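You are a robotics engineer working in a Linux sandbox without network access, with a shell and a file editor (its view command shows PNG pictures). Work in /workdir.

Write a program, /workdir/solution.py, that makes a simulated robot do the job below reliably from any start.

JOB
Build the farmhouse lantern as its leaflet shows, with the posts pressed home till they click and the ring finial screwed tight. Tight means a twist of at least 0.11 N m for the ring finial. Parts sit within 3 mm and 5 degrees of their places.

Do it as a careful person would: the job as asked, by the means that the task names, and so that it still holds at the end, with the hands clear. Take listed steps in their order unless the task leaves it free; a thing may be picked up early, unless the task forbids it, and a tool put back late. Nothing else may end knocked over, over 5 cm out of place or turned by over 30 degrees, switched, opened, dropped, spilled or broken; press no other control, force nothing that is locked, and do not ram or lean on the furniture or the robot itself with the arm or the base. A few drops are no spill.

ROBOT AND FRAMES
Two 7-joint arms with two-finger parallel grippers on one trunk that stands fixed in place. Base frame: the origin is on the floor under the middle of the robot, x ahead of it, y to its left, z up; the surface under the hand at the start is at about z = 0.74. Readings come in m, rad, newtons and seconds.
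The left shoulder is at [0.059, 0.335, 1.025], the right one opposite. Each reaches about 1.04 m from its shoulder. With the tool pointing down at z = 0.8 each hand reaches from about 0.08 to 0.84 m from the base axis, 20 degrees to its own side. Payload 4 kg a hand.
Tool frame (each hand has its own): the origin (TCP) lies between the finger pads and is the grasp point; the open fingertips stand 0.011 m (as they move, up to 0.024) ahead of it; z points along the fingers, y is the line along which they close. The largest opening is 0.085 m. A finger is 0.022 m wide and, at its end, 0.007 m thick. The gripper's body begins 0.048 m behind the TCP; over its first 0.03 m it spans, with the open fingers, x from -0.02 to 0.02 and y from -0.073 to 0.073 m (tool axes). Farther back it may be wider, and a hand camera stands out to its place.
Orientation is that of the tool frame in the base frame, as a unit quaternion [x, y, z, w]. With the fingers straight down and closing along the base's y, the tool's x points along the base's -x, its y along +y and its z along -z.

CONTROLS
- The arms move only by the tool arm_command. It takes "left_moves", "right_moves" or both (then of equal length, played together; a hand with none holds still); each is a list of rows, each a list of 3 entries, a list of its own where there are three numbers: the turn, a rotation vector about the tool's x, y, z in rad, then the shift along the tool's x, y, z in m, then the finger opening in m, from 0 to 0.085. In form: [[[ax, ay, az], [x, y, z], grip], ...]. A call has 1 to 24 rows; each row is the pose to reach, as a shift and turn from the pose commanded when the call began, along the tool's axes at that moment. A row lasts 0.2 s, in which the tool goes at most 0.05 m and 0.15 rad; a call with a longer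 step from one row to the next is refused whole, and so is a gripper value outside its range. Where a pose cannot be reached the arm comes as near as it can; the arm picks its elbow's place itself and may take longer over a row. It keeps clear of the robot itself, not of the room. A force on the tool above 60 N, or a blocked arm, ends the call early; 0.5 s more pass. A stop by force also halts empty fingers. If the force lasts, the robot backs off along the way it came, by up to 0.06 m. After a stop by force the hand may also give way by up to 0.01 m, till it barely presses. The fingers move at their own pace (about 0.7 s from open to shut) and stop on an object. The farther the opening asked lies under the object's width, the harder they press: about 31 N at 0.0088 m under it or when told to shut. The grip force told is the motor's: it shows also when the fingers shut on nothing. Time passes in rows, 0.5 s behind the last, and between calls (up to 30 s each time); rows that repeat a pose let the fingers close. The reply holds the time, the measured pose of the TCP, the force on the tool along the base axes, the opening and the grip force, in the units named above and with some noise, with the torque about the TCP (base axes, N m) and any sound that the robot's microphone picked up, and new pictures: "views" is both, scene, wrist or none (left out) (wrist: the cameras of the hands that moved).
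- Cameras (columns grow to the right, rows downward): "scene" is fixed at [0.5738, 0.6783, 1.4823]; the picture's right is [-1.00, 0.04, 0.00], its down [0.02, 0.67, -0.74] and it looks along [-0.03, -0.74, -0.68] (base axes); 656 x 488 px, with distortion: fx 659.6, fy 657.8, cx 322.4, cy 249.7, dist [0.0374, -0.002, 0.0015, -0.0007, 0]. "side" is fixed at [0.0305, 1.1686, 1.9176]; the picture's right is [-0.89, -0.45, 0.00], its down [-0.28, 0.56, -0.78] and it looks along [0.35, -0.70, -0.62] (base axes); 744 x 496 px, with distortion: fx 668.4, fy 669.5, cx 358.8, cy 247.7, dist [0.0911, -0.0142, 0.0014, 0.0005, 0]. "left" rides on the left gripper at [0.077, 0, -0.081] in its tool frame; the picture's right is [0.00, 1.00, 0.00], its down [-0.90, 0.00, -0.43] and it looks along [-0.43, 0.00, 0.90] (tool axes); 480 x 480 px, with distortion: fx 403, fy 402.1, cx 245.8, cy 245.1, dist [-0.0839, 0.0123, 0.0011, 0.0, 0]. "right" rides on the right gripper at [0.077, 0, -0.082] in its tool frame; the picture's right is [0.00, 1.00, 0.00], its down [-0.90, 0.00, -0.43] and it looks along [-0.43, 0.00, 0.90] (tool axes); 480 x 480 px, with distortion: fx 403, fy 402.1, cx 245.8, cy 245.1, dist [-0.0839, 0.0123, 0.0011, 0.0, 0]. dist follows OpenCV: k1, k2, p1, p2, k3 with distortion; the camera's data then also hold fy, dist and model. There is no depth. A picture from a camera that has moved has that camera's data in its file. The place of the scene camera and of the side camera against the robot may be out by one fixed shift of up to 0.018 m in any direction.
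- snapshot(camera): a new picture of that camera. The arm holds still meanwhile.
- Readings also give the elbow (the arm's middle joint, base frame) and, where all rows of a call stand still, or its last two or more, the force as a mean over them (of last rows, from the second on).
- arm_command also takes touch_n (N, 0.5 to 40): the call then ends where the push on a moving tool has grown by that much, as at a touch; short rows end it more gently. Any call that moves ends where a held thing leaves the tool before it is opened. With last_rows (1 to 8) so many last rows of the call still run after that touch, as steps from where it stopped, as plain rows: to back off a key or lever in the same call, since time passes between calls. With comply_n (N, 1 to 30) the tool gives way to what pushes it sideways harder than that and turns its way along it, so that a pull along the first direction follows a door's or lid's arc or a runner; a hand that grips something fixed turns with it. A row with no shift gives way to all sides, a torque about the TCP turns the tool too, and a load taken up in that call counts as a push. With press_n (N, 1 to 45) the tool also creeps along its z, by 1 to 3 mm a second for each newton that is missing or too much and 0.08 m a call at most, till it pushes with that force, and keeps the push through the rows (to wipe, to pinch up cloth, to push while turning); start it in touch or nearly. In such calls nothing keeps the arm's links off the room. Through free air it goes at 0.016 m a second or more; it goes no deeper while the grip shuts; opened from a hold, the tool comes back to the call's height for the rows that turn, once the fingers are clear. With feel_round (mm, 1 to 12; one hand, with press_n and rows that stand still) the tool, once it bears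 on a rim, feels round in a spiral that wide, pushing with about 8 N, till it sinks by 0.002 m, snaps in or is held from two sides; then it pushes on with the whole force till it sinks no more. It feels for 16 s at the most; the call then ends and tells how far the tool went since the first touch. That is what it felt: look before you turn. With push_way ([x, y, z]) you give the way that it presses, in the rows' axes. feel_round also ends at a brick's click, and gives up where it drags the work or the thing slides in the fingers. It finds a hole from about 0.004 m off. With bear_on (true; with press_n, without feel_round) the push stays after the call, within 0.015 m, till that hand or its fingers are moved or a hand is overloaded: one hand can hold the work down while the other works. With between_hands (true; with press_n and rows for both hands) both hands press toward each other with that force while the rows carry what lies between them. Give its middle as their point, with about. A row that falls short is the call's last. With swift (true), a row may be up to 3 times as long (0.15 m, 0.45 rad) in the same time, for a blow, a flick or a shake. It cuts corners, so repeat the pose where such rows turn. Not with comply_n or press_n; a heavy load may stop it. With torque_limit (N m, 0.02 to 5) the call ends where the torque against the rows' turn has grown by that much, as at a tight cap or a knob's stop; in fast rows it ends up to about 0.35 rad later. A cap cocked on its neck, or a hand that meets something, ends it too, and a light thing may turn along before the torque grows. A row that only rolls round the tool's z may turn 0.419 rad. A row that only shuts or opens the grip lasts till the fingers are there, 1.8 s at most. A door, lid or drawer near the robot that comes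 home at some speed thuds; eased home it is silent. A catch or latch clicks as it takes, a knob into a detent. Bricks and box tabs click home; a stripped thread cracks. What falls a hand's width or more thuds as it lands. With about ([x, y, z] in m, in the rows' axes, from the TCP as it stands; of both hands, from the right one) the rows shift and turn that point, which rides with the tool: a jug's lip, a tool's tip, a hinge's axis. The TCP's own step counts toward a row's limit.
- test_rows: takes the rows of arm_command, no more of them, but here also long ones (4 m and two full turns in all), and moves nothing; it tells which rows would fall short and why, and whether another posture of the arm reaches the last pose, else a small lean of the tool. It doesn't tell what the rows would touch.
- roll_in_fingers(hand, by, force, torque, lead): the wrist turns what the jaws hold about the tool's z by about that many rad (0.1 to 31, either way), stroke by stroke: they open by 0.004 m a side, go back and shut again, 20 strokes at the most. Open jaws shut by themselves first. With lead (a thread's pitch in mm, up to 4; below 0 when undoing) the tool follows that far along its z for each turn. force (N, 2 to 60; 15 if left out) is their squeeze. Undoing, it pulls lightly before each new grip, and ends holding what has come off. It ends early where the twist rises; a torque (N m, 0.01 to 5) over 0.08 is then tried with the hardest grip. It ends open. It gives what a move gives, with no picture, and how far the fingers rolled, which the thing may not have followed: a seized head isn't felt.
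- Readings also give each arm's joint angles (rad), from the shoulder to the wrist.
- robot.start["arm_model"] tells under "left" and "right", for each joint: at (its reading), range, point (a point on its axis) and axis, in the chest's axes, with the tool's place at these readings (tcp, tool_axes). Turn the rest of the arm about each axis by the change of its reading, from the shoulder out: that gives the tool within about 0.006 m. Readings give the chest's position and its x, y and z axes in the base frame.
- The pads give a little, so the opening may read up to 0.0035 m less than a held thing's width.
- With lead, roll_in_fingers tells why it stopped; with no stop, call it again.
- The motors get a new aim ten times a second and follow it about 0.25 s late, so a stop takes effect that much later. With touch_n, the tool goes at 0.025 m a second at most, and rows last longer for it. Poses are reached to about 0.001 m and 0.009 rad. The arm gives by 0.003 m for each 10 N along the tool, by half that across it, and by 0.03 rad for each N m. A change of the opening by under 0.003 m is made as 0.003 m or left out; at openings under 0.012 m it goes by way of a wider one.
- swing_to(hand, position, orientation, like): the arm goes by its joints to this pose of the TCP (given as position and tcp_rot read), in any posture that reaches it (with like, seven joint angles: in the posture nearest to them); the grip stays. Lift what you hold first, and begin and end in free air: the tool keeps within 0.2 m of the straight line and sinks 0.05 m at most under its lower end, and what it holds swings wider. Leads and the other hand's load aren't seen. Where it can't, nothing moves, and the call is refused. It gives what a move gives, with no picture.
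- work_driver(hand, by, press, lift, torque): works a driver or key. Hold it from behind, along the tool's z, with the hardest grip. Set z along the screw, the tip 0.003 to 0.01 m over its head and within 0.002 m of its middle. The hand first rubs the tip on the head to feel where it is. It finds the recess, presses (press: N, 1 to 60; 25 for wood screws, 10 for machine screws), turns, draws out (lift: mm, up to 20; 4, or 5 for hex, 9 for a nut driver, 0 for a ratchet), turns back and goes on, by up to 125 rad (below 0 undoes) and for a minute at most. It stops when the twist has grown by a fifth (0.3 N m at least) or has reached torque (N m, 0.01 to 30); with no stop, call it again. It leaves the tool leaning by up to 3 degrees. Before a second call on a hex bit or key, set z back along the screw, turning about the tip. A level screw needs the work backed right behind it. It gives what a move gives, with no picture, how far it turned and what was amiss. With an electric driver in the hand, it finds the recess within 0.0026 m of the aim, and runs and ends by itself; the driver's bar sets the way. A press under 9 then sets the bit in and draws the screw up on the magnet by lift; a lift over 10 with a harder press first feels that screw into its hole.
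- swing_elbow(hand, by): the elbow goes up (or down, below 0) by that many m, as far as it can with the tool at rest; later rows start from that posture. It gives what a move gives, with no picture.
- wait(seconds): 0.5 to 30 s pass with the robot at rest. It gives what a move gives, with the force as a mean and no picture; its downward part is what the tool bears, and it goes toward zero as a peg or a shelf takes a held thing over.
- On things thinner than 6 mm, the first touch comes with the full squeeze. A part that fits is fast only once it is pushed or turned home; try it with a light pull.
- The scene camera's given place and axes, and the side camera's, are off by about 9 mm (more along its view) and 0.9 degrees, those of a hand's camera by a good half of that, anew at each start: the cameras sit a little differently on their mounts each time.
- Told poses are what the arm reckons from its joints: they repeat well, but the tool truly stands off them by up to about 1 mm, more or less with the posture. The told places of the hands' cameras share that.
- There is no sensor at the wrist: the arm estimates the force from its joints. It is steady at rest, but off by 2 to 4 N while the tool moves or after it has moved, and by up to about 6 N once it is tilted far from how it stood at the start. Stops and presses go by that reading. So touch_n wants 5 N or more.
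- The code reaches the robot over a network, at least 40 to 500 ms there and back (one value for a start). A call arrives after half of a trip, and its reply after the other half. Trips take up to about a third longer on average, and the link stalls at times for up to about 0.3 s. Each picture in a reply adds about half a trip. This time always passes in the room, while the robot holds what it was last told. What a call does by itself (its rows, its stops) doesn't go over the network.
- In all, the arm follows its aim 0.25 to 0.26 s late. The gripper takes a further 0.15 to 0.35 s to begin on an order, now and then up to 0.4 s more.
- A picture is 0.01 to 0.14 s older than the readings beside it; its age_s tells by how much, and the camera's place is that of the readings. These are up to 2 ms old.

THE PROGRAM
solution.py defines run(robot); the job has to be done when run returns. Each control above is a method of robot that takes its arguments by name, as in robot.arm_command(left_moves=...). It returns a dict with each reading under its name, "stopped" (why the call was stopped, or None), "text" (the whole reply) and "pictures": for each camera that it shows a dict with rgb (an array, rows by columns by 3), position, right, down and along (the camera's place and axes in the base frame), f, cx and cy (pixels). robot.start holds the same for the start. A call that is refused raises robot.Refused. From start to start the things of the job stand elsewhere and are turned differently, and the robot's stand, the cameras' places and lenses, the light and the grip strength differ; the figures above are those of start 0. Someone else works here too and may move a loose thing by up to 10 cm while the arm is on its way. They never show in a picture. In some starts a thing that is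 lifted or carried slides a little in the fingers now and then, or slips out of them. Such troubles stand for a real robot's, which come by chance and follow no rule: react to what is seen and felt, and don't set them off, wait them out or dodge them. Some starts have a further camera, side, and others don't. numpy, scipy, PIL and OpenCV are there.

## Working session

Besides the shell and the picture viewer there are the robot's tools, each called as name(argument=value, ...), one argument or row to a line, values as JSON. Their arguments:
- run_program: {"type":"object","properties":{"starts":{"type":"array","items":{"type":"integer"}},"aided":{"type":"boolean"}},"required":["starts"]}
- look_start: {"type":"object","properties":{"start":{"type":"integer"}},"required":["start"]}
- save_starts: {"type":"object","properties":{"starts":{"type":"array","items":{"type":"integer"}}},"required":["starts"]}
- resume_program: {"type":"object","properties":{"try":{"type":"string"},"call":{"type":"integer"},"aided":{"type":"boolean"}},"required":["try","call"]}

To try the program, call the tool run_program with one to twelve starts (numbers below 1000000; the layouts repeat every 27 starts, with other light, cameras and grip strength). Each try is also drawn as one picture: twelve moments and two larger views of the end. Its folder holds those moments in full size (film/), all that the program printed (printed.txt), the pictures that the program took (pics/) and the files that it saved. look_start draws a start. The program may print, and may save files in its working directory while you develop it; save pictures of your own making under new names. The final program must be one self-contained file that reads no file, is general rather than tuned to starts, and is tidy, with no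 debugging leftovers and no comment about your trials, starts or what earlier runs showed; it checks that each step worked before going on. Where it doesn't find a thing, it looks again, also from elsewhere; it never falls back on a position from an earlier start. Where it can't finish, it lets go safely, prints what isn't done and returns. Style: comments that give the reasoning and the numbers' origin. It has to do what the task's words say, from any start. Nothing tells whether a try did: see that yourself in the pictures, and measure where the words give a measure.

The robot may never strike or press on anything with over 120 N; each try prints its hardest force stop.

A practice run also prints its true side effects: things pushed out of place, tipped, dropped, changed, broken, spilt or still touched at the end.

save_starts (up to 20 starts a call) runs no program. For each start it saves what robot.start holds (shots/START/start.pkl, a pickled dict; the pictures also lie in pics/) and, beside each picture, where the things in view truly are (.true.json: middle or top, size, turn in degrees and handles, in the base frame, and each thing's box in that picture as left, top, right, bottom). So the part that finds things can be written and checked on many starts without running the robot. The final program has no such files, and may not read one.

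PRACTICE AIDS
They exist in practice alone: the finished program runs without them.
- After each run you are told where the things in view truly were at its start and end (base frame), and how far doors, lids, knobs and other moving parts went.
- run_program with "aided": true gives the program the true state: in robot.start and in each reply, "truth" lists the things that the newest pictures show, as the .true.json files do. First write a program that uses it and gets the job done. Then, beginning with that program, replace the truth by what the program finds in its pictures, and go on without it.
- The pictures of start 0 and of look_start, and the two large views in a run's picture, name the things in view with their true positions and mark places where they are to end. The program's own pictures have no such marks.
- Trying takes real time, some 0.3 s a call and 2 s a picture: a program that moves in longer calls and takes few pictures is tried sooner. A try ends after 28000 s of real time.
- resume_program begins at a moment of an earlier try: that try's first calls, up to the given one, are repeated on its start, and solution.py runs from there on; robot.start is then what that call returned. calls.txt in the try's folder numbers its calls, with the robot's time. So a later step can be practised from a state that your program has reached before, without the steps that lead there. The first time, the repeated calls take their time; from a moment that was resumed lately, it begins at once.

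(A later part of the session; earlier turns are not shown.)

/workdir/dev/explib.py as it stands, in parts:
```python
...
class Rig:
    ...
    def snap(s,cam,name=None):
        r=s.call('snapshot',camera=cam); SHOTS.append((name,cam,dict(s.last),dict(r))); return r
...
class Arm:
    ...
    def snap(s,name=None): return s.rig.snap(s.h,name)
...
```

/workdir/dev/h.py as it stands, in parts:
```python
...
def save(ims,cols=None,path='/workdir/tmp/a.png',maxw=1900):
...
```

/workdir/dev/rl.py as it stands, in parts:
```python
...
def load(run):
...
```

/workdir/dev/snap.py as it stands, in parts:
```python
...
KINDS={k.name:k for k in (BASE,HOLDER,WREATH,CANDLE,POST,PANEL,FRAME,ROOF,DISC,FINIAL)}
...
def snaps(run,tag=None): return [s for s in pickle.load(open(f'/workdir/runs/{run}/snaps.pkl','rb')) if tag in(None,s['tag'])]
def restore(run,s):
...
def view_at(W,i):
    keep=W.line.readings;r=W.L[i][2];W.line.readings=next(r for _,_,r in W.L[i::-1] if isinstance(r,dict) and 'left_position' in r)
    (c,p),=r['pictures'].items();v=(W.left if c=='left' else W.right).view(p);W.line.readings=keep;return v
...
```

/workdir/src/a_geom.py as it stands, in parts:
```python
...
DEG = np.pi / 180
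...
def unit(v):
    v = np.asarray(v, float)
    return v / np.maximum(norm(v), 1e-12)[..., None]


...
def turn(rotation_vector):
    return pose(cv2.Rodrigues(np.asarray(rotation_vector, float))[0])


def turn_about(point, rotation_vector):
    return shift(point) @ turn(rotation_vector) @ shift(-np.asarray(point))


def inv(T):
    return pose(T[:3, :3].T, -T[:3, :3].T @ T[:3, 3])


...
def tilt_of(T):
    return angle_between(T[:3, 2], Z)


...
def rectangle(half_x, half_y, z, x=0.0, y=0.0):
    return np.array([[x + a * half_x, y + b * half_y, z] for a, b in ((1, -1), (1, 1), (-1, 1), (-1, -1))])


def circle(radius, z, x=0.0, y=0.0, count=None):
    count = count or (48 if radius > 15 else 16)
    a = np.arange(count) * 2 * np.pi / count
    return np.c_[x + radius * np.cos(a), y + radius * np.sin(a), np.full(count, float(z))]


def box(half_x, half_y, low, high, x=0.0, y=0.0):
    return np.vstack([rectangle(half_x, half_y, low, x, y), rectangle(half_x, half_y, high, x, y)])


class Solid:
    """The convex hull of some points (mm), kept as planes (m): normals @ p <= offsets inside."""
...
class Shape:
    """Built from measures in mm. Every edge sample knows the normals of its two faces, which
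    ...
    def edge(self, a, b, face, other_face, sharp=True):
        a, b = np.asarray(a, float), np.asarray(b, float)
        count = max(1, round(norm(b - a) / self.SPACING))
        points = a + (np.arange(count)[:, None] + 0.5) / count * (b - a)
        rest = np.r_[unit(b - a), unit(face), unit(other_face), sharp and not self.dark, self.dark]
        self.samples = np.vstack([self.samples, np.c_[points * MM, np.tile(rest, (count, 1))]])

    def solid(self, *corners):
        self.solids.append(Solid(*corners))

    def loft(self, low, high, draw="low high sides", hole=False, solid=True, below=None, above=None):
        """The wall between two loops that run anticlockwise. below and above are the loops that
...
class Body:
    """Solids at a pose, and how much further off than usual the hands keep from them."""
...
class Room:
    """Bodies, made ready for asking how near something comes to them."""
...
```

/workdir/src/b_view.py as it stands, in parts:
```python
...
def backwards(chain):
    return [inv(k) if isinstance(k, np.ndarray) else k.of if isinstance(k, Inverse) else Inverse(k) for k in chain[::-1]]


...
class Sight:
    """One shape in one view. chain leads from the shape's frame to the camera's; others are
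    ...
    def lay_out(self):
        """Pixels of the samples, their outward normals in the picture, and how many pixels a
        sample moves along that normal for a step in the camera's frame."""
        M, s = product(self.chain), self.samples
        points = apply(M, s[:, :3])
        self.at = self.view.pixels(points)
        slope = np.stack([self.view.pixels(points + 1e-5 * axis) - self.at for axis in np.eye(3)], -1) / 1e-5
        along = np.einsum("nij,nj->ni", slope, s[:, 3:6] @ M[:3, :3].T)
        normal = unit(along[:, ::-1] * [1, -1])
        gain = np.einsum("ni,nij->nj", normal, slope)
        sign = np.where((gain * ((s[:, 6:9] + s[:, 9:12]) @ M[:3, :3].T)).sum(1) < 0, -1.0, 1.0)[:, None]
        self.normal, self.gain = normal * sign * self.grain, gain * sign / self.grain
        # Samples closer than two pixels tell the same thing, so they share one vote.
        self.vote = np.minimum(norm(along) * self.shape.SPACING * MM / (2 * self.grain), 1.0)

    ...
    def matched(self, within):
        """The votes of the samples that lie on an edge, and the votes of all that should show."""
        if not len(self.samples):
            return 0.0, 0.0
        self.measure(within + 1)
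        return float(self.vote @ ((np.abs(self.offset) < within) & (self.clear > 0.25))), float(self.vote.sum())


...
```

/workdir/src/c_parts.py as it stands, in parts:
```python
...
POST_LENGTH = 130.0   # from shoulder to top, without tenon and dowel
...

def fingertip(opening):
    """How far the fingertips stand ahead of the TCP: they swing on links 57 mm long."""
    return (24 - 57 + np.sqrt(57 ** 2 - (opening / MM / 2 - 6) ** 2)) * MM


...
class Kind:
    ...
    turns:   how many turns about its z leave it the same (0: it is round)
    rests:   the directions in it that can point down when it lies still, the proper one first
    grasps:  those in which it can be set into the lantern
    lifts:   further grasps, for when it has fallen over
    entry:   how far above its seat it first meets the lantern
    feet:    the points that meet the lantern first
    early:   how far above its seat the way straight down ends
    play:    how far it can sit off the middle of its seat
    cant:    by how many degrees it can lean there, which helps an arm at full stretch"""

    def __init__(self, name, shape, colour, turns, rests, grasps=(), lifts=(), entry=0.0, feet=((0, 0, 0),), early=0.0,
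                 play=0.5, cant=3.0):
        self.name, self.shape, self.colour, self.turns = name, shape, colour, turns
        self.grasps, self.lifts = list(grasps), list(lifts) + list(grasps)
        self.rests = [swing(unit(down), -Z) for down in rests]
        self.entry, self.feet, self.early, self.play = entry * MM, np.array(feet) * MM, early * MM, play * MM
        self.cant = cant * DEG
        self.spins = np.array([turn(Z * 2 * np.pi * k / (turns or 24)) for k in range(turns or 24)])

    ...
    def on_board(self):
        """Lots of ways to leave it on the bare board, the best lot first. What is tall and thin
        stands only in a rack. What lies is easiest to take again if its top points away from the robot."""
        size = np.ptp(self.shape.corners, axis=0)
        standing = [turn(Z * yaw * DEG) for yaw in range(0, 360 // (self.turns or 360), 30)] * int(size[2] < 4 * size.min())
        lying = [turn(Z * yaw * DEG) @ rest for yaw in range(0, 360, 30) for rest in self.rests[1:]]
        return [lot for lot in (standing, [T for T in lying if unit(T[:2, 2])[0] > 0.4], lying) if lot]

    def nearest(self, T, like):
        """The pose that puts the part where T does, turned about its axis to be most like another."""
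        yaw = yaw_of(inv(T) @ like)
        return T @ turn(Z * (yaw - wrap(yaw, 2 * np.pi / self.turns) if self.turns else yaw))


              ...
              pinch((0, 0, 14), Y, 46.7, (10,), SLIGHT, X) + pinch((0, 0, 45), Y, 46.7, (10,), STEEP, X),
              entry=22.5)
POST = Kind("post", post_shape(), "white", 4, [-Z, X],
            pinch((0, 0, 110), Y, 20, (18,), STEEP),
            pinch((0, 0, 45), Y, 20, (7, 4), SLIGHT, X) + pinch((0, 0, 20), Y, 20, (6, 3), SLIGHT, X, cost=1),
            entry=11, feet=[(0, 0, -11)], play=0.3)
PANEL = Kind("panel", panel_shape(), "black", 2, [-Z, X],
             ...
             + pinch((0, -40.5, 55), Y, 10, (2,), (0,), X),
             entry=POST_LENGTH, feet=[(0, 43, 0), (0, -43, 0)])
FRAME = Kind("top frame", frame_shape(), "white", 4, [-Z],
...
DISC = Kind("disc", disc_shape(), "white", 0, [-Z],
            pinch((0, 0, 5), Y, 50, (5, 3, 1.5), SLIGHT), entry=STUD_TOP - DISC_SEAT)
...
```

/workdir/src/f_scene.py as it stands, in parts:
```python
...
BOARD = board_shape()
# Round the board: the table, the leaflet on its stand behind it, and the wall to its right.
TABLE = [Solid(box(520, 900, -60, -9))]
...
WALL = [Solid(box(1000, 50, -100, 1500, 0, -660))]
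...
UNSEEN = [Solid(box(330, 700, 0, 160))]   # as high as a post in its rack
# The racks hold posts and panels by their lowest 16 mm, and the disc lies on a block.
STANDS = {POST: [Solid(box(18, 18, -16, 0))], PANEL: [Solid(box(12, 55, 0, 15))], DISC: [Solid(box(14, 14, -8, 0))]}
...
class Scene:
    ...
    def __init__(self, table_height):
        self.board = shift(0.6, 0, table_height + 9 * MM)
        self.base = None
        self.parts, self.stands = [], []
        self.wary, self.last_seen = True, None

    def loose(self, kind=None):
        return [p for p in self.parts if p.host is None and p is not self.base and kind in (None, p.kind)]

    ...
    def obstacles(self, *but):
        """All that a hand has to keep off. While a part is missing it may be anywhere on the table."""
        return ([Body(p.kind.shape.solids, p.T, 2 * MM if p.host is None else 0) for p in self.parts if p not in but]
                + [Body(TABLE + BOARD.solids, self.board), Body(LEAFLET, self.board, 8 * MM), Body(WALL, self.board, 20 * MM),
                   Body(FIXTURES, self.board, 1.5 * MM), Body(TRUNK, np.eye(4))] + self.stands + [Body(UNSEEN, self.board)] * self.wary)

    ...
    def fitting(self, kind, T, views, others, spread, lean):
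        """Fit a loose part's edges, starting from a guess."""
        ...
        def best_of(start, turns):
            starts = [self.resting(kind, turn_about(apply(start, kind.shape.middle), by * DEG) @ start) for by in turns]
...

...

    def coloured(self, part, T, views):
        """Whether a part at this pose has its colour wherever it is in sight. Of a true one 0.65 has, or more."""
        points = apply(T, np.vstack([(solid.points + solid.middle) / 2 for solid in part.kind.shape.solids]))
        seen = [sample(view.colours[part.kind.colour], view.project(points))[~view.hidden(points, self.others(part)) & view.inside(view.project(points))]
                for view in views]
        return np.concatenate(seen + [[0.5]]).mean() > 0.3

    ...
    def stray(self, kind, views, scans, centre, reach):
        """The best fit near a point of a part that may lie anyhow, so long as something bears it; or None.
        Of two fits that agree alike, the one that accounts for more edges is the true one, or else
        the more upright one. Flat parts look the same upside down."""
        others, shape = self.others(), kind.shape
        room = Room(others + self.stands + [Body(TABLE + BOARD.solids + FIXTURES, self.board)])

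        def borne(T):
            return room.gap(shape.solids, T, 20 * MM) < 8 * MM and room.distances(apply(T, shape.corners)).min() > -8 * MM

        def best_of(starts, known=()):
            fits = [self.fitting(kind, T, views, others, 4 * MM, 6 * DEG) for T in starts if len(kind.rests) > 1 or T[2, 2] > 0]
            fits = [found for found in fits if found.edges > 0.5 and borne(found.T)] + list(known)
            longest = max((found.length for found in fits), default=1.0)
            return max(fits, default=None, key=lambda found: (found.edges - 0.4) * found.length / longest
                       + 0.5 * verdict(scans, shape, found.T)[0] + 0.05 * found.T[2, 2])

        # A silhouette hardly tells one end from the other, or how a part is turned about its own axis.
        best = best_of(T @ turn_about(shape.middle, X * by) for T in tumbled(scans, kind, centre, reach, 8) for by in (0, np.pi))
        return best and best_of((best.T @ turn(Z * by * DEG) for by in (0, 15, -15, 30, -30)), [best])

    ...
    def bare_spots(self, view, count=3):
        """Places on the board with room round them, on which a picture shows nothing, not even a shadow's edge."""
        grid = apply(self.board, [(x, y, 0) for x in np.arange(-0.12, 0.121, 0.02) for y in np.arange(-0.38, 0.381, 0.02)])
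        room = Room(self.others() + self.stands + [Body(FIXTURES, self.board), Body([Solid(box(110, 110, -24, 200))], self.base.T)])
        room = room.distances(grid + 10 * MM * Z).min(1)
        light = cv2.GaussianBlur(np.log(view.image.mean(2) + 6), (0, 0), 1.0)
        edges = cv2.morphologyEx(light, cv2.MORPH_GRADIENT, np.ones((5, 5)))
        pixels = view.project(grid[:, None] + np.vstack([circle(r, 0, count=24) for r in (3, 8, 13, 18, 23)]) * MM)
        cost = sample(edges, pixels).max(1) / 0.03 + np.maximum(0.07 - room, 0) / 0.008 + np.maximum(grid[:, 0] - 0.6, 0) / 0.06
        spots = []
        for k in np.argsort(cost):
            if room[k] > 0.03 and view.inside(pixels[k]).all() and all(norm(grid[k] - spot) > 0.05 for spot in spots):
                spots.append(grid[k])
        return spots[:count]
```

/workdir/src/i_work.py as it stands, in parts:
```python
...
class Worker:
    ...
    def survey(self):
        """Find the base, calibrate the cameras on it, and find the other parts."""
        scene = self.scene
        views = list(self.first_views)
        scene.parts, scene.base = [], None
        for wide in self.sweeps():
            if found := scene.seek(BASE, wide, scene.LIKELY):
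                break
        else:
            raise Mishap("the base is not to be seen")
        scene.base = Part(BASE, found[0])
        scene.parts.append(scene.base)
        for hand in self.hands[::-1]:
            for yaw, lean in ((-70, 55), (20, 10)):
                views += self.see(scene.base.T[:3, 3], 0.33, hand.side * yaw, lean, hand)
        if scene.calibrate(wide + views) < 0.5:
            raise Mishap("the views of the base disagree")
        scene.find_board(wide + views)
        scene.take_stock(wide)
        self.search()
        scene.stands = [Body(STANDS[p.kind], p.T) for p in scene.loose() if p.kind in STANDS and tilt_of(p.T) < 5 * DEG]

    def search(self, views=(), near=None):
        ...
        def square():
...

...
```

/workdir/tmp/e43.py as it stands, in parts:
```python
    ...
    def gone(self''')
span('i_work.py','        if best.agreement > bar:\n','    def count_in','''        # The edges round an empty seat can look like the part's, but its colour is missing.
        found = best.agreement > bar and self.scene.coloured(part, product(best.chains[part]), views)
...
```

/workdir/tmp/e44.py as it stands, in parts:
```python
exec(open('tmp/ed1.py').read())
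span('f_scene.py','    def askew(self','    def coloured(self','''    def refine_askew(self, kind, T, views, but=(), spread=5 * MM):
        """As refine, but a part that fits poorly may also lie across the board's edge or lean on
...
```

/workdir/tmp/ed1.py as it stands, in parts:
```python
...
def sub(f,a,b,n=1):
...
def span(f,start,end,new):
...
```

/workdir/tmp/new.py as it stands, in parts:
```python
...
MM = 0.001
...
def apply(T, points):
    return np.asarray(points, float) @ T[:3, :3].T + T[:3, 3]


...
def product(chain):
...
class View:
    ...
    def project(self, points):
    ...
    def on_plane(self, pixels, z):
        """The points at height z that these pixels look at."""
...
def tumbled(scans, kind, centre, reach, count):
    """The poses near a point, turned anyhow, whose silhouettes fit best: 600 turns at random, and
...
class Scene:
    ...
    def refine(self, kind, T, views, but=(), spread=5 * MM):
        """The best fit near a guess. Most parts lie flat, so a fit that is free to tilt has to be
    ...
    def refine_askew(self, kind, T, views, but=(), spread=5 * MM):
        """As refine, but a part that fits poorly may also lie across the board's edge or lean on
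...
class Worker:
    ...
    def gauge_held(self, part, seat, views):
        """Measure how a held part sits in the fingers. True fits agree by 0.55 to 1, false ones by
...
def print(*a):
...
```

```bash
cd /workdir && dev/lg 028_start203 349 480 170 | grep "refine_askew\|approach\|seek\|align\|done\|aside" | head -50; cat > dev/s38.py <<'EOF'
# crops round a point of the part in snaps: RUN:n:x,y,z(mm) ... (uses the picture of call n)
exec(open('/workdir/dev/snap.py').read())
ims=[]
for arg in sys.argv[1:]:
    run,n,pt=arg.split(':');n=int(n);s=[s for s in snaps(run) if s['n']>=n and s['part'] is not None][0]
    W=restore(run,s);p=W.part;v=view_at(W,n)
    T=W.scene.refine_askew(p.kind,p.T,[v],[p],spread=2.5*MM).T if p.host is None else p.T
    c=v.project(apply(T,np.array(eval(pt))*MM)).astype(int)
    im=np.pad(v.picture['rgb'],((300,300),(300,300),(0,0)))[c[1]+240:c[1]+360,c[0]+240:c[0]+360]
    ims.append(cv2.resize(im,(360,360),interpolation=cv2.INTER_CUBIC))
save(ims,4)
EOF
dev/lg 028_start211 80 140 120 | grep "candle" | head -14
```

```text
[361 874s] seek panel 0 26.3s 
[361 874s] seek panel 0 27.4s 
[367 917s] seek panel 0 41.9s 
[367 917s] seek panel 0 44.4s 
[373 964s] seek panel 1 61.8s [0.63 0.19 0.81] tilt 16 vs truth [-0.4  0.6 -2.7] tilt 15.7/16
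[375 1009s] approach left take lean 30 cam -90 at [0.64 0.26 0.88] | leave lean 30 cam 0 at [ 0.65 -0.12  0.9 ]
[378 1018s] refine_askew panel edges 0.60 colour [0.33 0.82] moved [ 0.01  0.23 -0.18 -2.45  0.47  0.21] vs truth [ 2.2  1.  -1.4] tilt 0.0/5
[380 1023s] refine_askew panel edges 0.56 colour [0.28 0.9 ] moved [-0.    0.06 -0.29 -1.56  1.16 -0.04] vs truth [ 0.7  2.1 -1.4] tilt 0.0/5
[382 1027s] refine_askew panel edges 0.57 colour [0.11 0.78] moved [ 0.01 -0.06  0.52 -0.31  4.01  0.01] vs truth [ 0.3  6.1 -1.4] tilt 0.0/5
[390 1048s] align feet [  6.81   0.76 207.59] turn [-0.42 -0.3  -0.38] vs truth [ 0.9 -0.1 -0.6] tilt 0.6/0
[394 1055s] align feet [  2.06  -0.29 127.23] turn [-1.39  0.06  0.01] vs truth [ 0.2 -0.6 -0.4] tilt 1.4/2
[399 1070s] align feet [ 1.3   0.98 -0.12] turn [-0.27 -0.53 -0.02] vs truth [ 0.6  0.6 -0.9] tilt 0.7/0
[403 1078s] done: panel 2
[404 1084s] approach left take lean 21 cam 9 at [0.62 0.21 0.87] | leave lean 14 cam 0 at [ 0.66 -0.01  0.9 ]
[406 1088s] refine_askew panel edges 0.33 colour [-0.09  1.  ] moved [-0.2   0.5  -0.77 -2.02 -0.22  0.2 ] vs truth [  3.5 -40.9  37.1] tilt 15.2/90
[416 1120s] seek panel 0 33.9s 
[416 1120s] seek panel 1 35.2s [0.63 0.23 0.77] tilt 90 vs truth [ 0.4  0.3 -1.4] tilt 89.8/90
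[418 1159s] approach left take lean 22 cam -90 at [0.77 0.26 0.88] | leave lean 22 cam 0 at [ 0.65 -0.01  0.9 ]
[419 1159s] refine_askew panel edges 0.53 colour [0.76 1.  ] moved [ 0.02  0.3   0.11 -0.95 -0.5   0.46] vs truth [ 0.2 -0.1 -0.6] tilt 0.2/0
[421 1163s] refine_askew panel edges 0.62 colour [0.82 1.  ] moved [-0.01 -0.03 -0.04  0.22  0.22 -0.18] vs truth [ 0.4  0.2 -0.7] tilt 0.1/0
[423 1167s] refine_askew panel edges 0.87 colour [0.82 0.87] moved [-0.    0.18 -0.1  -0.86  0.8   0.26] vs truth [-0.2  1.  -0.5] tilt 0.3/0
[429 1180s] align feet [  0.84   0.39 207.74] turn [ 0.25  0.13 -0.12] vs truth [ 0.9  0.3 -0.9] tilt 0.3/0
[433 1188s] align feet [ -0.52  -0.31 133.67] turn [-0.23  0.04 -0.21] vs truth [ 0.5  0.  -1.3] tilt 0.2/0
[437 1200s] align feet [-0.14 -0.13  0.15] turn [-0.09  0.01  0.07] vs truth [ 0.7  0.4 -1.5] tilt 0.1/0
[441 1208s] done: panel 3
[443 1218s] approach left take lean 0 cam 4 at [0.63 0.17 0.79] | leave lean 63 cam -173 at [0.54 0.26 0.9 ]
[444 1218s] refine_askew panel edges 0.69 colour [0.75 0.81] moved [ 0.09 -0.33 -0.55 -0.24  0.66 -0.68] vs truth [-0.1 -0.4 -0.8] tilt 89.4/90
[446 1221s] refine_askew panel edges 0.79 colour [0.63 0.67] moved [-0.36  0.74 -0.36 -0.47 -0.58  0.81] vs truth [ 0.   0.4 -1.1] tilt 90.2/90
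[448 1225s] refine_askew panel edges 0.81 colour [0.41 0.47] moved [-0.12  1.45 -1.04 -1.61 -0.15 -0.39] vs truth [ 0.1 -0.  -1.2] tilt 91.6/90
[456 1253s] approach right take lean 63 cam 0 at [0.49 0.15 0.96] | leave lean 7 cam 90 at [ 0.61 -0.07  0.9 ]
[475 1304s] align feet [  1.31  -1.66 208.08] turn [ 0.33 -0.18 -0.13] vs truth [-0.1 -0.7 -0.6] tilt 0.4/0
[479 1313s] align feet [ -1.33  -0.02 134.5 ] turn [-0.4   0.38 -0.09] vs truth [-0.  -0.4 -0.4] tilt 0.5/0
[86 202s] refine_askew candle edges 0.94 colour [0.94 1.  ] moved [ 0.04 -0.01 -1.27 -0.71  0.36  0.12] vs truth [ 0.   
[88 205s] refine_askew candle edges 0.89 colour [0.91 1.  ] moved [ 0.01 -0.12 -0.34  0.26 -0.29 -0.09] vs truth [ 0.2 -
[90 208s] refine_askew candle edges 0.88 colour [0.76 0.85] moved [ 0.03  0.02 -8.22  0.4   0.12  0.36] vs truth [0.6 0.
[95 216s] candle: FORCED DROP of the candle at 0.55 [ 0.75 -0.14  0.87]
[104 246s] gauge_free candle False agree 0.39 lantern 0.93 base [-0.01  0.15  0.31  0.04] error [-0. -0.  0.  0.  0.  0.
[106 253s] seek candle 1 2.3s [ 0.8  -0.14  0.77] tilt 91 vs truth [ 0.7  0.7 -1.4] tilt 91.5/90
[110 266s] refine_askew candle edges 0.85 colour [0.6  0.67] moved [ 0.08 -0.29  1.12  0.02  0.02 -0.03] vs truth [ 0.7 
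[112 268s] refine_askew candle edges 0.88 colour [0.78 0.69] moved [-0.25 -0.99  0.41 -0.16 -0.23  0.2 ] vs truth [ 0.5 
[114 271s] refine_askew candle edges 0.67 colour [0.86 0.72] moved [ 0.44 -0.18  0.    0.22 -0.08  0.06] vs truth [ 0.5 
[133 299s] gauge_held candle agree 0.70 lantern 0.91 slid [-0.13  0.55  0.16 -0.49 -0.08  0.77] base [-0.02  0.36  0.   
[137 304s] gauge_held candle agree 0.75 lantern 0.86 slid [-0.15  1.22  0.67 -0.59 -0.68  0.73] base [-0.02  0.19 -0.06 
```

```bash
cd /workdir && python3 - <<'EOF'
import pickle
for s in (203,204,206,211,207):
    L=pickle.load(open(f'/workdir/runs/028_start{s}/log.pkl','rb'));last={}
    for n,k,r in L:
        if isinstance(r,dict) and r.get('truth'):
            t=r['truth'];t=t['things'] if isinstance(t,dict) else t
            for x in t:
                if x['name'] in('cross panel','pillar candle','corner post','roof disc','top frame','boxwood candle ring') and x['centre'][2]>0.775 and abs(x['centre'][1]+0.07)<0.1: last[(x['name'],round(x['centre'][0],2),round(x['centre'][1],2),round(x['centre'][2],2))]=x['tilt']
    print(s,[(k,v) for k,v in last.items() if v>100])
EOF
python3 dev/s38.py 028_start211:110:0,0,78 028_start211:110:0,0,0 028_start211:112:0,0,78 028_start211:90:0,0,78 028_start203:444:0,45,0 028_start203:444:0,-45,0 028_start203:444:0,45,129 028_start203:444:0,-45,129 028_start203:446:0,45,0 028_start203:446:0,-45,0 028_start203:446:0,45,129 028_start203:446:0,-45,129
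```

```text
203 []
204 []
206 []
211 [(('pillar candle', 0.66, -0.07, 0.87), 180), (('pillar candle', 0.66, -0.06, 0.87), 180), (('pillar candle', 0.66, -0.07, 0.83), 180), (('pillar candle', 0.66, -0.06, 0.83), 178), (('pillar candle', 0.66, -0.06, 0.81), 178), (('pillar candle', 0.66, -0.07, 0.8), 180), (('pillar candle', 0.66, -0.07, 0.81), 179)]
207 []
```

View /workdir/tmp/a.png

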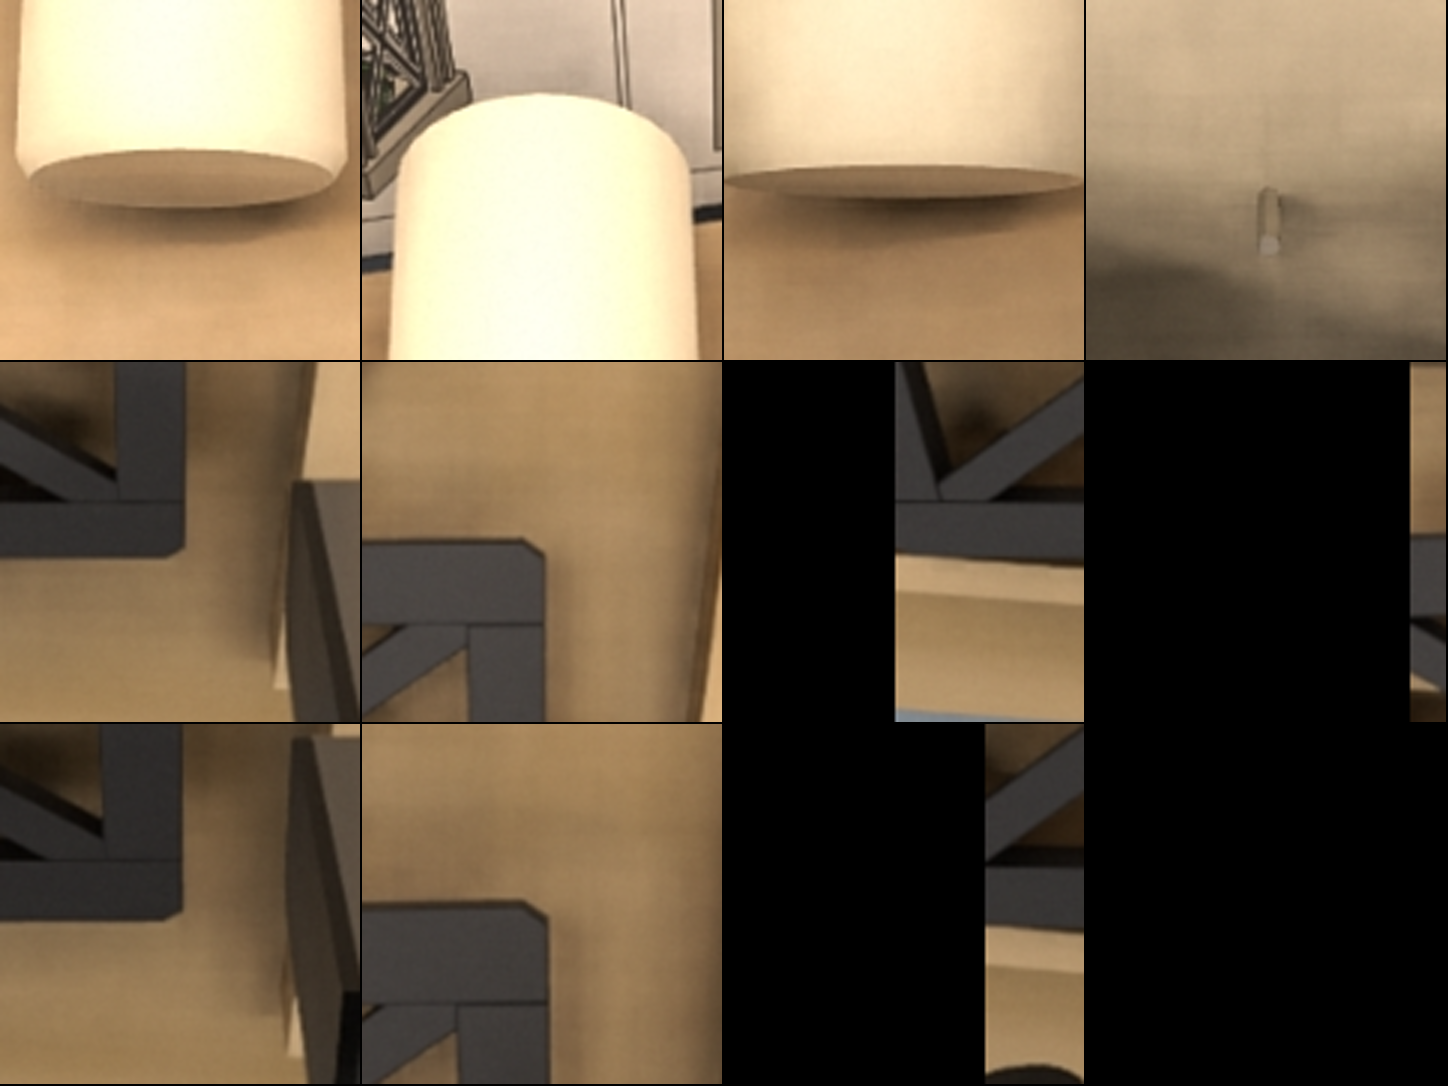

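```bash
cd /workdir && sed -n '/^class Shape/,/^class Body/p' src/a_geom.py | head -110; cat > dev/s39.py <<'EOF'
exec(open('/workdir/dev/snap.py').read())
ims=[]
for run in ('028_start204','028_start206','028_start207'):
    s=[s for s in snaps(run,'held') if s['parts'][s['part']][0]=='candle'][0]
    W=restore(run,s);p=W.part;v=view_at(W,s['n']);g=W.gauge_held(p,W.seat,[view_at(W,s['n']-1),v]);T=product(g.chains[p])
    eye=apply(inv(T),v.T[:3,3]);side=unit(np.cross(Z,eye));print(run,eye)
    for z in (0,78):
        P=apply(T,(side*23.4+Z*z)*MM);c=v.project(P).astype(int)
        im=cv2.resize(np.pad(v.picture['rgb'],((300,300),(300,300),(0,0)))[c[1]+280:c[1]+320,c[0]+280:c[0]+320],(320,320),interpolation=cv2.INTER_CUBIC)
        for r,h in ((23.4,0),(21.7,0),(23.4,3),(23.4,78),(21.7,78),(23.4,75)):
            q=(v.project(apply(T,(side*r+Z*h)*MM))-c+20.5)*8;cv2.circle(im,tuple(q.astype(int)),2,(255,0,0),-1)
        ims.append(im)
save(ims,6)
EOF
python3 dev/s39.py
```

```text
class Shape:
    """Built from measures in mm. Every edge sample knows the normals of its two faces, which
    tell from any side whether it is an outline, a crease or hidden. Of what is added while
    dark is set only the outline counts, since black faces barely differ. A leafy shape is
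    matched to the green in a picture, smoothed over the size of its leaves."""

    SPACING = 2.0

    def __init__(self, dark=False, leaves=0.0):
        self.dark, self.leaves = dark, leaves * MM
        self.solids = []
        self.samples = np.zeros((0, 14))  # place, direction, two normals, sharp, dark

    @cached_property
    def corners(self):
        return np.vstack([solid.corners for solid in self.solids])

    @cached_property
    def middle(self):
        return (self.corners.min(0) + self.corners.max(0)) / 2

    def edge(self, a, b, face, other_face, sharp=True):
        a, b = np.asarray(a, float), np.asarray(b, float)
        count = max(1, round(norm(b - a) / self.SPACING))
        points = a + (np.arange(count)[:, None] + 0.5) / count * (b - a)
        rest = np.r_[unit(b - a), unit(face), unit(other_face), sharp and not self.dark, self.dark]
        self.samples = np.vstack([self.samples, np.c_[points * MM, np.tile(rest, (count, 1))]])

    def solid(self, *corners):
        self.solids.append(Solid(*corners))

    def loft(self, low, high, draw="low high sides", hole=False, solid=True, below=None, above=None):
        """The wall between two loops that run anticlockwise. below and above are the loops that
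        the surface goes on to, where it doesn't end in a flat cap."""
        def walls(a, b):
            return unit(np.cross(np.roll(a + b, -1, 0) - a - b, b - a)) * (-1 if hole else 1)

        axis = unit(np.cross(low - low.mean(0), np.roll(low, -1, 0) - low.mean(0)).sum(0))
        wall = walls(low, high)
        under = np.tile(-axis, (len(low), 1)) if below is None else walls(below, low)
        over = np.tile(axis, (len(low), 1)) if above is None else walls(high, above)
        for i in range(len(low)):
            j = (i + 1) % len(low)
            if "low" in draw:
                self.edge(low[i], low[j], wall[i], under[i])
            if "high" in draw:
                self.edge(high[i], high[j], wall[i], over[i])
            if "sides" in draw:
                self.edge(low[j], high[j], wall[i], wall[j], sharp=wall[i] @ wall[j] < 0.85)
        if solid and not hole:
            step = max(1, len(low) // 24)
            self.solid(low[::step], high[::step])

    def torus(self, radius, tube, where, count):
        """A ring round the z axis of where (whose place is in mm). Leaves stand off by a quarter of their size."""
        def surface(tube, many):
            return [apply(where, circle(radius + tube * np.cos(a), tube * np.sin(a), count=count))
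                    for a in np.linspace(0, 2 * np.pi, many, endpoint=False)]

        loops = surface(tube + self.leaves / MM / 4, 24)
        for k, loop in enumerate(loops):
            ahead = np.roll(loop, -1, 0) - loop
            faces = unit(np.cross(ahead, loop - loops[k - 1])), unit(np.cross(ahead, loops[(k + 1) % 24] - loop))
            rows = np.c_[(loop + ahead / 2) * MM, unit(ahead), faces[0], faces[1], np.zeros(count), np.full(count, self.dark)]
            self.samples = np.vstack([self.samples, rows])
        step = count // 12
        for i in range(0, count, step):
            self.solid(*[loop[[i, (i + step) % count]] for loop in surface(tube, 8)])


class Body:
028_start204 [-0.003 -0.171  0.283]
028_start206 [ 0.017 -0.17   0.284]
028_start207 [ 0.229 -0.134  0.206]
```

View /workdir/tmp/a.png

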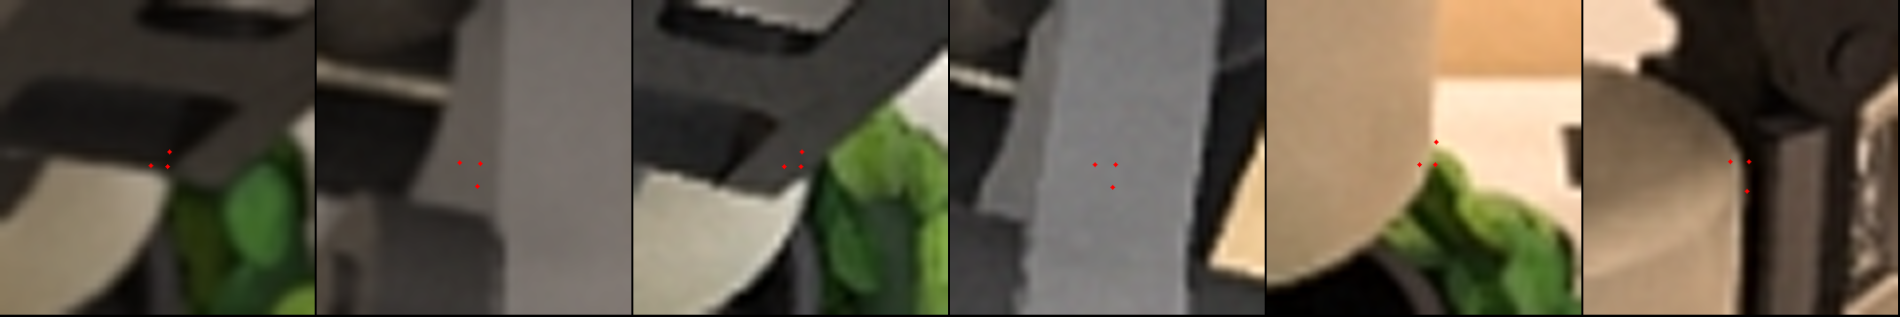

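```bash
cd /workdir && cat > dev/s40.py <<'EOF'
exec(open('/workdir/dev/snap.py').read())
run='028_start207';s=[s for s in snaps(run,'check') if s['n']==508][0];W=restore(run,s);B=W.scene.board
print('board',B[:3,3],[np.round(apply(inv(B),b.T[:3,3])*1000,1) for b in W.scene.stands])
v=view_at(W,508)
for name,px,z in (('rack top corners',[(132,255),(203,187)],0.765),('socket',[(105,174)],0.765),('block',[(311,112),(383,44),(247,44)],0.757)):
    print(name,np.round(apply(inv(B),v.on_plane(px,z))*1000,1))
v=view_at(W,506)
for name,px,z in (('panel rack',[(101,196),(122,208),(55,288),(37,272)],0.764),):
    print(name,np.round(apply(inv(B),v.on_plane(px,z))*1000,1))
ims=[]
for n in (506,):
    v=view_at(W,n);im=cv2.resize(v.picture['rgb'],None,fx=2,fy=2,interpolation=cv2.INTER_CUBIC)
    for b in W.scene.stands:
        for q in v.project(apply(b.T,b.solids[0].corners)): cv2.circle(im,tuple(((q+0.5)*2).astype(int)),2,(255,0,0),-1)
    ims.append(im[:640,:700])
run='028_start211';s=[s for s in snaps(run,'check') if s['n']==90][0];W=restore(run,s);p=W.part;v=view_at(W,90);T=W.scene.refine(p.kind,p.T,[v],[p],spread=2.5*MM).T
c=v.project(apply(T,78*MM*Z)).astype(int);im=cv2.resize(v.picture['rgb'][c[1]-40:c[1]+40,c[0]-40:c[0]+40],(640,640),interpolation=cv2.INTER_CUBIC)
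eye=apply(inv(T),v.T[:3,3]);side=unit(np.cross(Z,eye));print(eye)
for r in (0,1,-1):
    for h in (76,78,80,82,84,86): cv2.circle(im,tuple(((v.project(apply(T,(side*r+Z*h)*MM))-c+40.5)*8).astype(int)),2,(255,0,0) if h!=78 else (0,0,255),-1)
save(ims+[im],2)
EOF
python3 dev/s40.py
```

```text
board [ 0.63  -0.065  0.748] [array([-107.5,  321.2,    0.6]), array([-40.2, 190.3,  15.4]), array([ 25. , 190.2,  15.3]), array([ 90.3, 190.4,  15. ]), array([-125.4,  118.2,    7.1]), array([ 25.8, 320.3,  -0.2]), array([ 90.6, 320.3,  -0.5]), array([-39.7, 321.2,   0. ]), array([-104. ,  191.8,   15.1])]
rack top corners [[-130.   208.8   16.6]
 [-130.8  169.3   16.6]]
socket [[-105.3  188.9   16.6]]
block [[-138.7  130.5    8.6]
 [-138.4  103.8    8.6]
 [-111.9  130.3    8.6]]
panel rack [[-103.   265.    15.6]
 [-119.   261.9   15.6]
 [-118.9  372.6   15.6]
 [ -99.6  368.8   15.6]]
[0.046 0.02  0.158]
```

View /workdir/tmp/a.png

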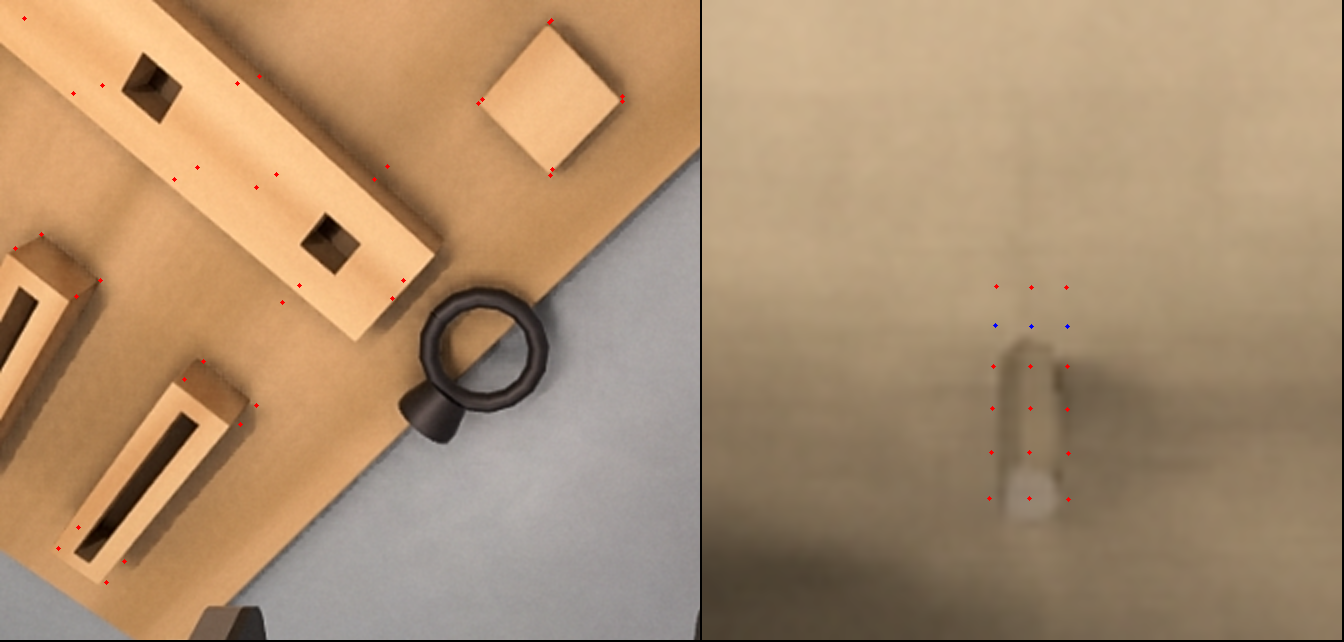

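```bash
cd /workdir && cp -r src old/src_028 && cat tmp/ed1.py | head -20 && cat > tmp/e40.py <<'EOF'
exec(open('tmp/ed1.py').read())
# finer edge samples for small marks
sub('a_geom.py','''    SPACING = 2.0

    def __init__(self, dark=False, leaves=0.0):
        self.dark, self.leaves = dark, leaves * MM
''','''    def __init__(self, dark=False, leaves=0.0, spacing=2.0):
        self.dark, self.leaves, self.spacing = dark, leaves * MM, spacing
''')
sub('a_geom.py','self.SPACING','self.spacing')
sub('b_view.py','self.shape.SPACING','self.shape.spacing')
sub('c_parts.py','''def fingertip(opening):''','''def post_marks():
    """What tells a post's top from its foot: the dowel is thinner than the tenon."""
    s = Shape(spacing=0.5)
    s.loft(rectangle(5.5, 5.5, -11), rectangle(6, 6, 0), "sides")
    s.loft(circle(4, POST_LENGTH), circle(4, POST_LENGTH + 8), "sides")
    s.solid(box(10, 10, 0, POST_LENGTH))
    return s


def panel_marks():
    """A panel's lower corners are cut off by 2 mm, its upper ones are square."""
    s = Shape(dark=True, spacing=0.3)
    for a, b, normal in (((44, 0.5), (45, 1.5), (1, -1)), ((45.5, 128), (45.5, 128.7), (1, 0)), ((44.5, 129), (45.2, 129), (0, 1))):
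        for face in (1, -1):
            for side in (1, -1):
                s.edge((3 * face, side * a[0], a[1]), (3 * face, side * b[0], b[1]), (0, side * normal[0], normal[1]), face * X)
    return s


def candle_marks():
    """The wick."""
    s = Shape(spacing=0.5)
    s.loft(circle(0.8, 80.5, count=12), circle(0.8, 86, count=12), "sides")
    s.solid(circle(23.4, 0, count=24), circle(23.4, 78, count=24))
    return s


def fingertip(opening):''')
sub('c_parts.py','''    cant:    by how many degrees it can lean there, which helps an arm at full stretch"""''','''    cant:    by how many degrees it can lean there, which helps an arm at full stretch
    marks:   the details that tell its ends apart, if they look alike from afar"""''')
sub('c_parts.py','''                 play=0.5, cant=3.0):
        self.name, self.shape, self.colour, self.turns = name, shape, colour, turns
''','''                 play=0.5, cant=3.0, marks=None):
        self.name, self.shape, self.colour, self.turns, self.marks = name, shape, colour, turns, marks
''')
sub('c_parts.py','entry=22.5)','entry=22.5, marks=candle_marks())')
sub('c_parts.py','feet=[(0, 0, -11)], play=0.3)','feet=[(0, 0, -11)], play=0.3, marks=post_marks())')
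sub('c_parts.py','feet=[(0, 43, 0), (0, -43, 0)])','feet=[(0, 43, 0), (0, -43, 0)], marks=panel_marks())')
span('c_parts.py','''        """Lots of ways to leave it on the bare board''','''    def nearest(self, T, like):''','''        """Lots of ways to leave it on the bare board, the best lot first. What is tall and thin stands
        only in a rack; if the hand can't lay it flat, it is leant over and let go. What lies is
        easiest to take again if its top points away from the robot."""
        size, yaws = np.ptp(self.shape.corners, axis=0), [turn(Z * yaw * DEG) for yaw in range(0, 360, 30)]
        lying = [yaw @ rest for yaw in yaws for rest in self.rests[1:]]
        lots = [[T for T in lying if unit(T[:2, 2])[0] > 0.4], lying]
        if size[2] < 4 * size.min():
            return [yaws[:12 // (self.turns or 12)]] + [lot for lot in lots if lot]
        return lots + [[yaw @ turn(Y * lean * DEG) for yaw in yaws] for lean in (65, 40)]

''')
# the room
span('f_scene.py','# Round the board: the table','TRUNK = ','''# Round the board: the table, the leaflet on its stand, the walls behind it and to its right, and a shelf overhead.
TABLE = [Solid(box(520, 900, -60, -9))]
LEAFLET = [Solid(box(100, 215, -9, -3, 268), box(15, 215, 250, 260, 353))]
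WALLS = [Solid(box(1000, 50, -100, 1500, 0, -660)), Solid(box(50, 1000, -100, 1500, 420)), Solid(box(150, 1000, 650, 850, 250))]
# On the board: a pin, the disc's block, the racks of the posts and the panels, and two rails.
FIXTURES = ([Solid(circle(3, 0, -130, -118, 8), circle(3, 8.5, -130, -118, 8)), Solid(box(13.5, 13.5, 0, 8, -125, 118)),
             Solid(box(122.5, 20, 0, 16, -7.5, 190))] + [Solid(box(10, 55, 0, 15, x, 320)) for x in (-105, -40, 25, 90)]
            + [Solid(box(35, 4, 0, 8, 75, y)) for y in (-281, -389)])
''')
span('f_scene.py','# The racks hold posts and panels','KIT = ','''LIFTED = {POST: 4 * MM, DISC: 8 * MM}      # by the rack and the block
''')
sub('f_scene.py','self.parts, self.stands = [], []','self.parts = []')
sub('f_scene.py','Body(WALL, self.board','Body(WALLS, self.board')
sub('f_scene.py',' + self.stands + [Body(UNSEEN',' + [Body(UNSEEN')
sub('f_scene.py','Room(others + self.stands + [','Room(others + [')
sub('f_scene.py','Room(self.others() + self.stands + [','Room(self.others() + [')
sub('i_work.py','''        scene.stands = [Body(STANDS[p.kind], p.T) for p in scene.loose() if p.kind in STANDS and tilt_of(p.T) < 5 * DEG]
''','')
sub('f_scene.py','''    def coloured(self, part, T, views):''','''    def way_round(self, part, views):
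        """Over 0 if a part's marks show where its pose puts them, under 0 if they show with its ends swapped."""
        kind, others, balance = part.kind, self.others(part), 0.0
        for view in views:
            T = self.fitting(kind, part.T, [view], others, 1.5 * MM, 1 * DEG).T
            for sign, way in ((1, T), (-1, kind.upended(T))):
                hits, expected = Sight(view, kind.marks, backwards(view.chain) + [way], others).matched(1.2)
                balance += sign * (hits - expected / 2)
        return balance

    def coloured(self, part, T, views):''')
sub('c_parts.py','''    def nearest(self, T, like):''','''    def upended(self, T):
        return T @ turn_about(self.shape.middle, X * np.pi)

    def nearest(self, T, like):''')
sub('f_scene.py','''best_of(T @ turn_about(shape.middle, X * by) for T in tumbled(scans, kind, centre, reach, 8) for by in (0, np.pi))''','''best_of(way for T in tumbled(scans, kind, centre, reach, 8) for way in (T, kind.upended(T)))''')
EOF
python3 tmp/e40.py && sed -i "s/^        stands=\[.*$//" dev/wrap.py && sed -i '/sc.stands=/d' dev/snap.py && grep -n "stands\|STANDS" src/*.py dev/wrap.py dev/snap.py dev/mock.py
cat > dev/s41.py <<'EOF'
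# end marks on all close checks: RUN...
exec(open('/workdir/dev/snap.py').read())
for run in sys.argv[1:]:
    out={}
    for s in snaps(run,'check'):
        name=s['parts'][s['part']][0]
        if not KINDS[name].marks: continue
        W=restore(run,s);p=W.part;v=view_at(W,s['n']);p.local=W.scene.refine_askew(p.kind,p.T,[v],[p],spread=2.5*MM).T
        lying=tilt_of(p.T)>0.5
        if lying or name!='panel': out.setdefault(name+(' LYING' if lying else ''),[]).append((f"{s['n']}:" if lying else '')+f"{W.scene.way_round(p,[v]):.1f}")
    for k,v in out.items(): print(run,k,' '.join(v))
EOF
export OMP_NUM_THREADS=1; (python3 dev/s41.py 028_start205 028_start211 028_start204 > tmp/o1.txt 2>&1 &  python3 dev/s41.py 028_start203 027_start186 028_start206 028_start207 > tmp/o2.txt 2>&1; wait); cat tmp/o1.txt tmp/o2.txt
```

```text
import re
def sub(f,a,b,n=1):
    s=open('src/'+f).read(); assert s.count(a)>=1,(f,a); assert n==0 or s.count(a)==n,(f,a,s.count(a)); open('src/'+f,'w').write(s.replace(a,b))
def span(f,start,end,new):
    s=open('src/'+f).read(); i=s.index(start); j=s.index(end,i); open('src/'+f,'w').write(s[:i]+new+s[j:])
src/c_parts.py:10:DISC_SEAT = 66.1      # the disc's underside is rounded off, and stands that much higher
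src/c_parts.py:197:        """Lots of ways to leave it on the bare board, the best lot first. What is tall and thin stands
src/d_arm.py:194:    """One arm as it stands, with its camera, and the ways to move it."""
src/d_arm.py:292:        """How far the wrist stands from its middle, turning about the fingers."""
src/f_scene.py:180:        something. With so many starts, false fits agree by up to 0.75. What stands in a rack can't
src/f_scene.py:295:        """The base stands near the middle of the board, squared to it."""
src/i_work.py:23:        """The room of a hand. others stands for the other arm, if that is not to be taken as it is."""
src/i_work.py:404:        """Measure a part that stands at or near its seat. False if it isn't there."""
src/j_job.py:236:        """Open, roll the wrist back by half a turn, and see how the ring stands."""
src/j_job.py:253:    def stands_firm(self, hand):
src/j_job.py:272:                tight = (stopped or hand.twist > limit) and self.stands_firm(hand)
src/j_job.py:317:        # Far ones first, so that no hand has to reach over what stands already.
028_start205 candle -0.5 1.5 7.2 -0.6 2.2 6.5
028_start205 post 7.4 4.6 7.1 4.4 6.7 9.2 3.6 6.7 8.0 4.3 6.8 10.2
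028_start205 post LYING 259:7.3 261:-6.0 263:-1.1
028_start211 candle 1.7 3.0 6.2
028_start211 candle LYING 110:-6.4 112:-7.8 114:-8.8
028_start211 post 6.2 4.3 3.8 11.4 2.1 0.0 9.2 6.5 11.2 23.4 4.1 3.2 11.3
028_start204 candle 1.2 2.7 2.5
028_start204 post 3.1 6.0 6.8 2.5 0.0 10.1 10.8 4.2 18.2 4.3 6.9 9.3
028_start203 candle 1.2 2.4 2.9
028_start203 post 3.4 7.1 26.1 2.1 0.0 7.7 5.9 13.9 32.4 4.1 8.6 28.5
028_start203 panel LYING 444:2.4 446:2.8 448:1.9
027_start186 candle 2.6 2.3 3.8
027_start186 post 6.9 -1.6 26.0 5.8 3.7 22.4 7.0 0.5 24.0 6.1 3.7 21.1
027_start186 panel LYING 355:1.1 357:1.2 359:1.5
028_start206 candle 1.3 2.9 5.4
028_start206 post 5.4 3.7 7.8 -1.0 4.8 5.4 9.0 -0.5 24.0 3.8 7.2 6.2
028_start207 candle -2.6 3.4 5.1 -3.4
028_start207 post 7.9 5.2 8.5 16.0 0.0 5.0 16.5 6.7 -1.1 29.3 5.5 9.0 20.4
```

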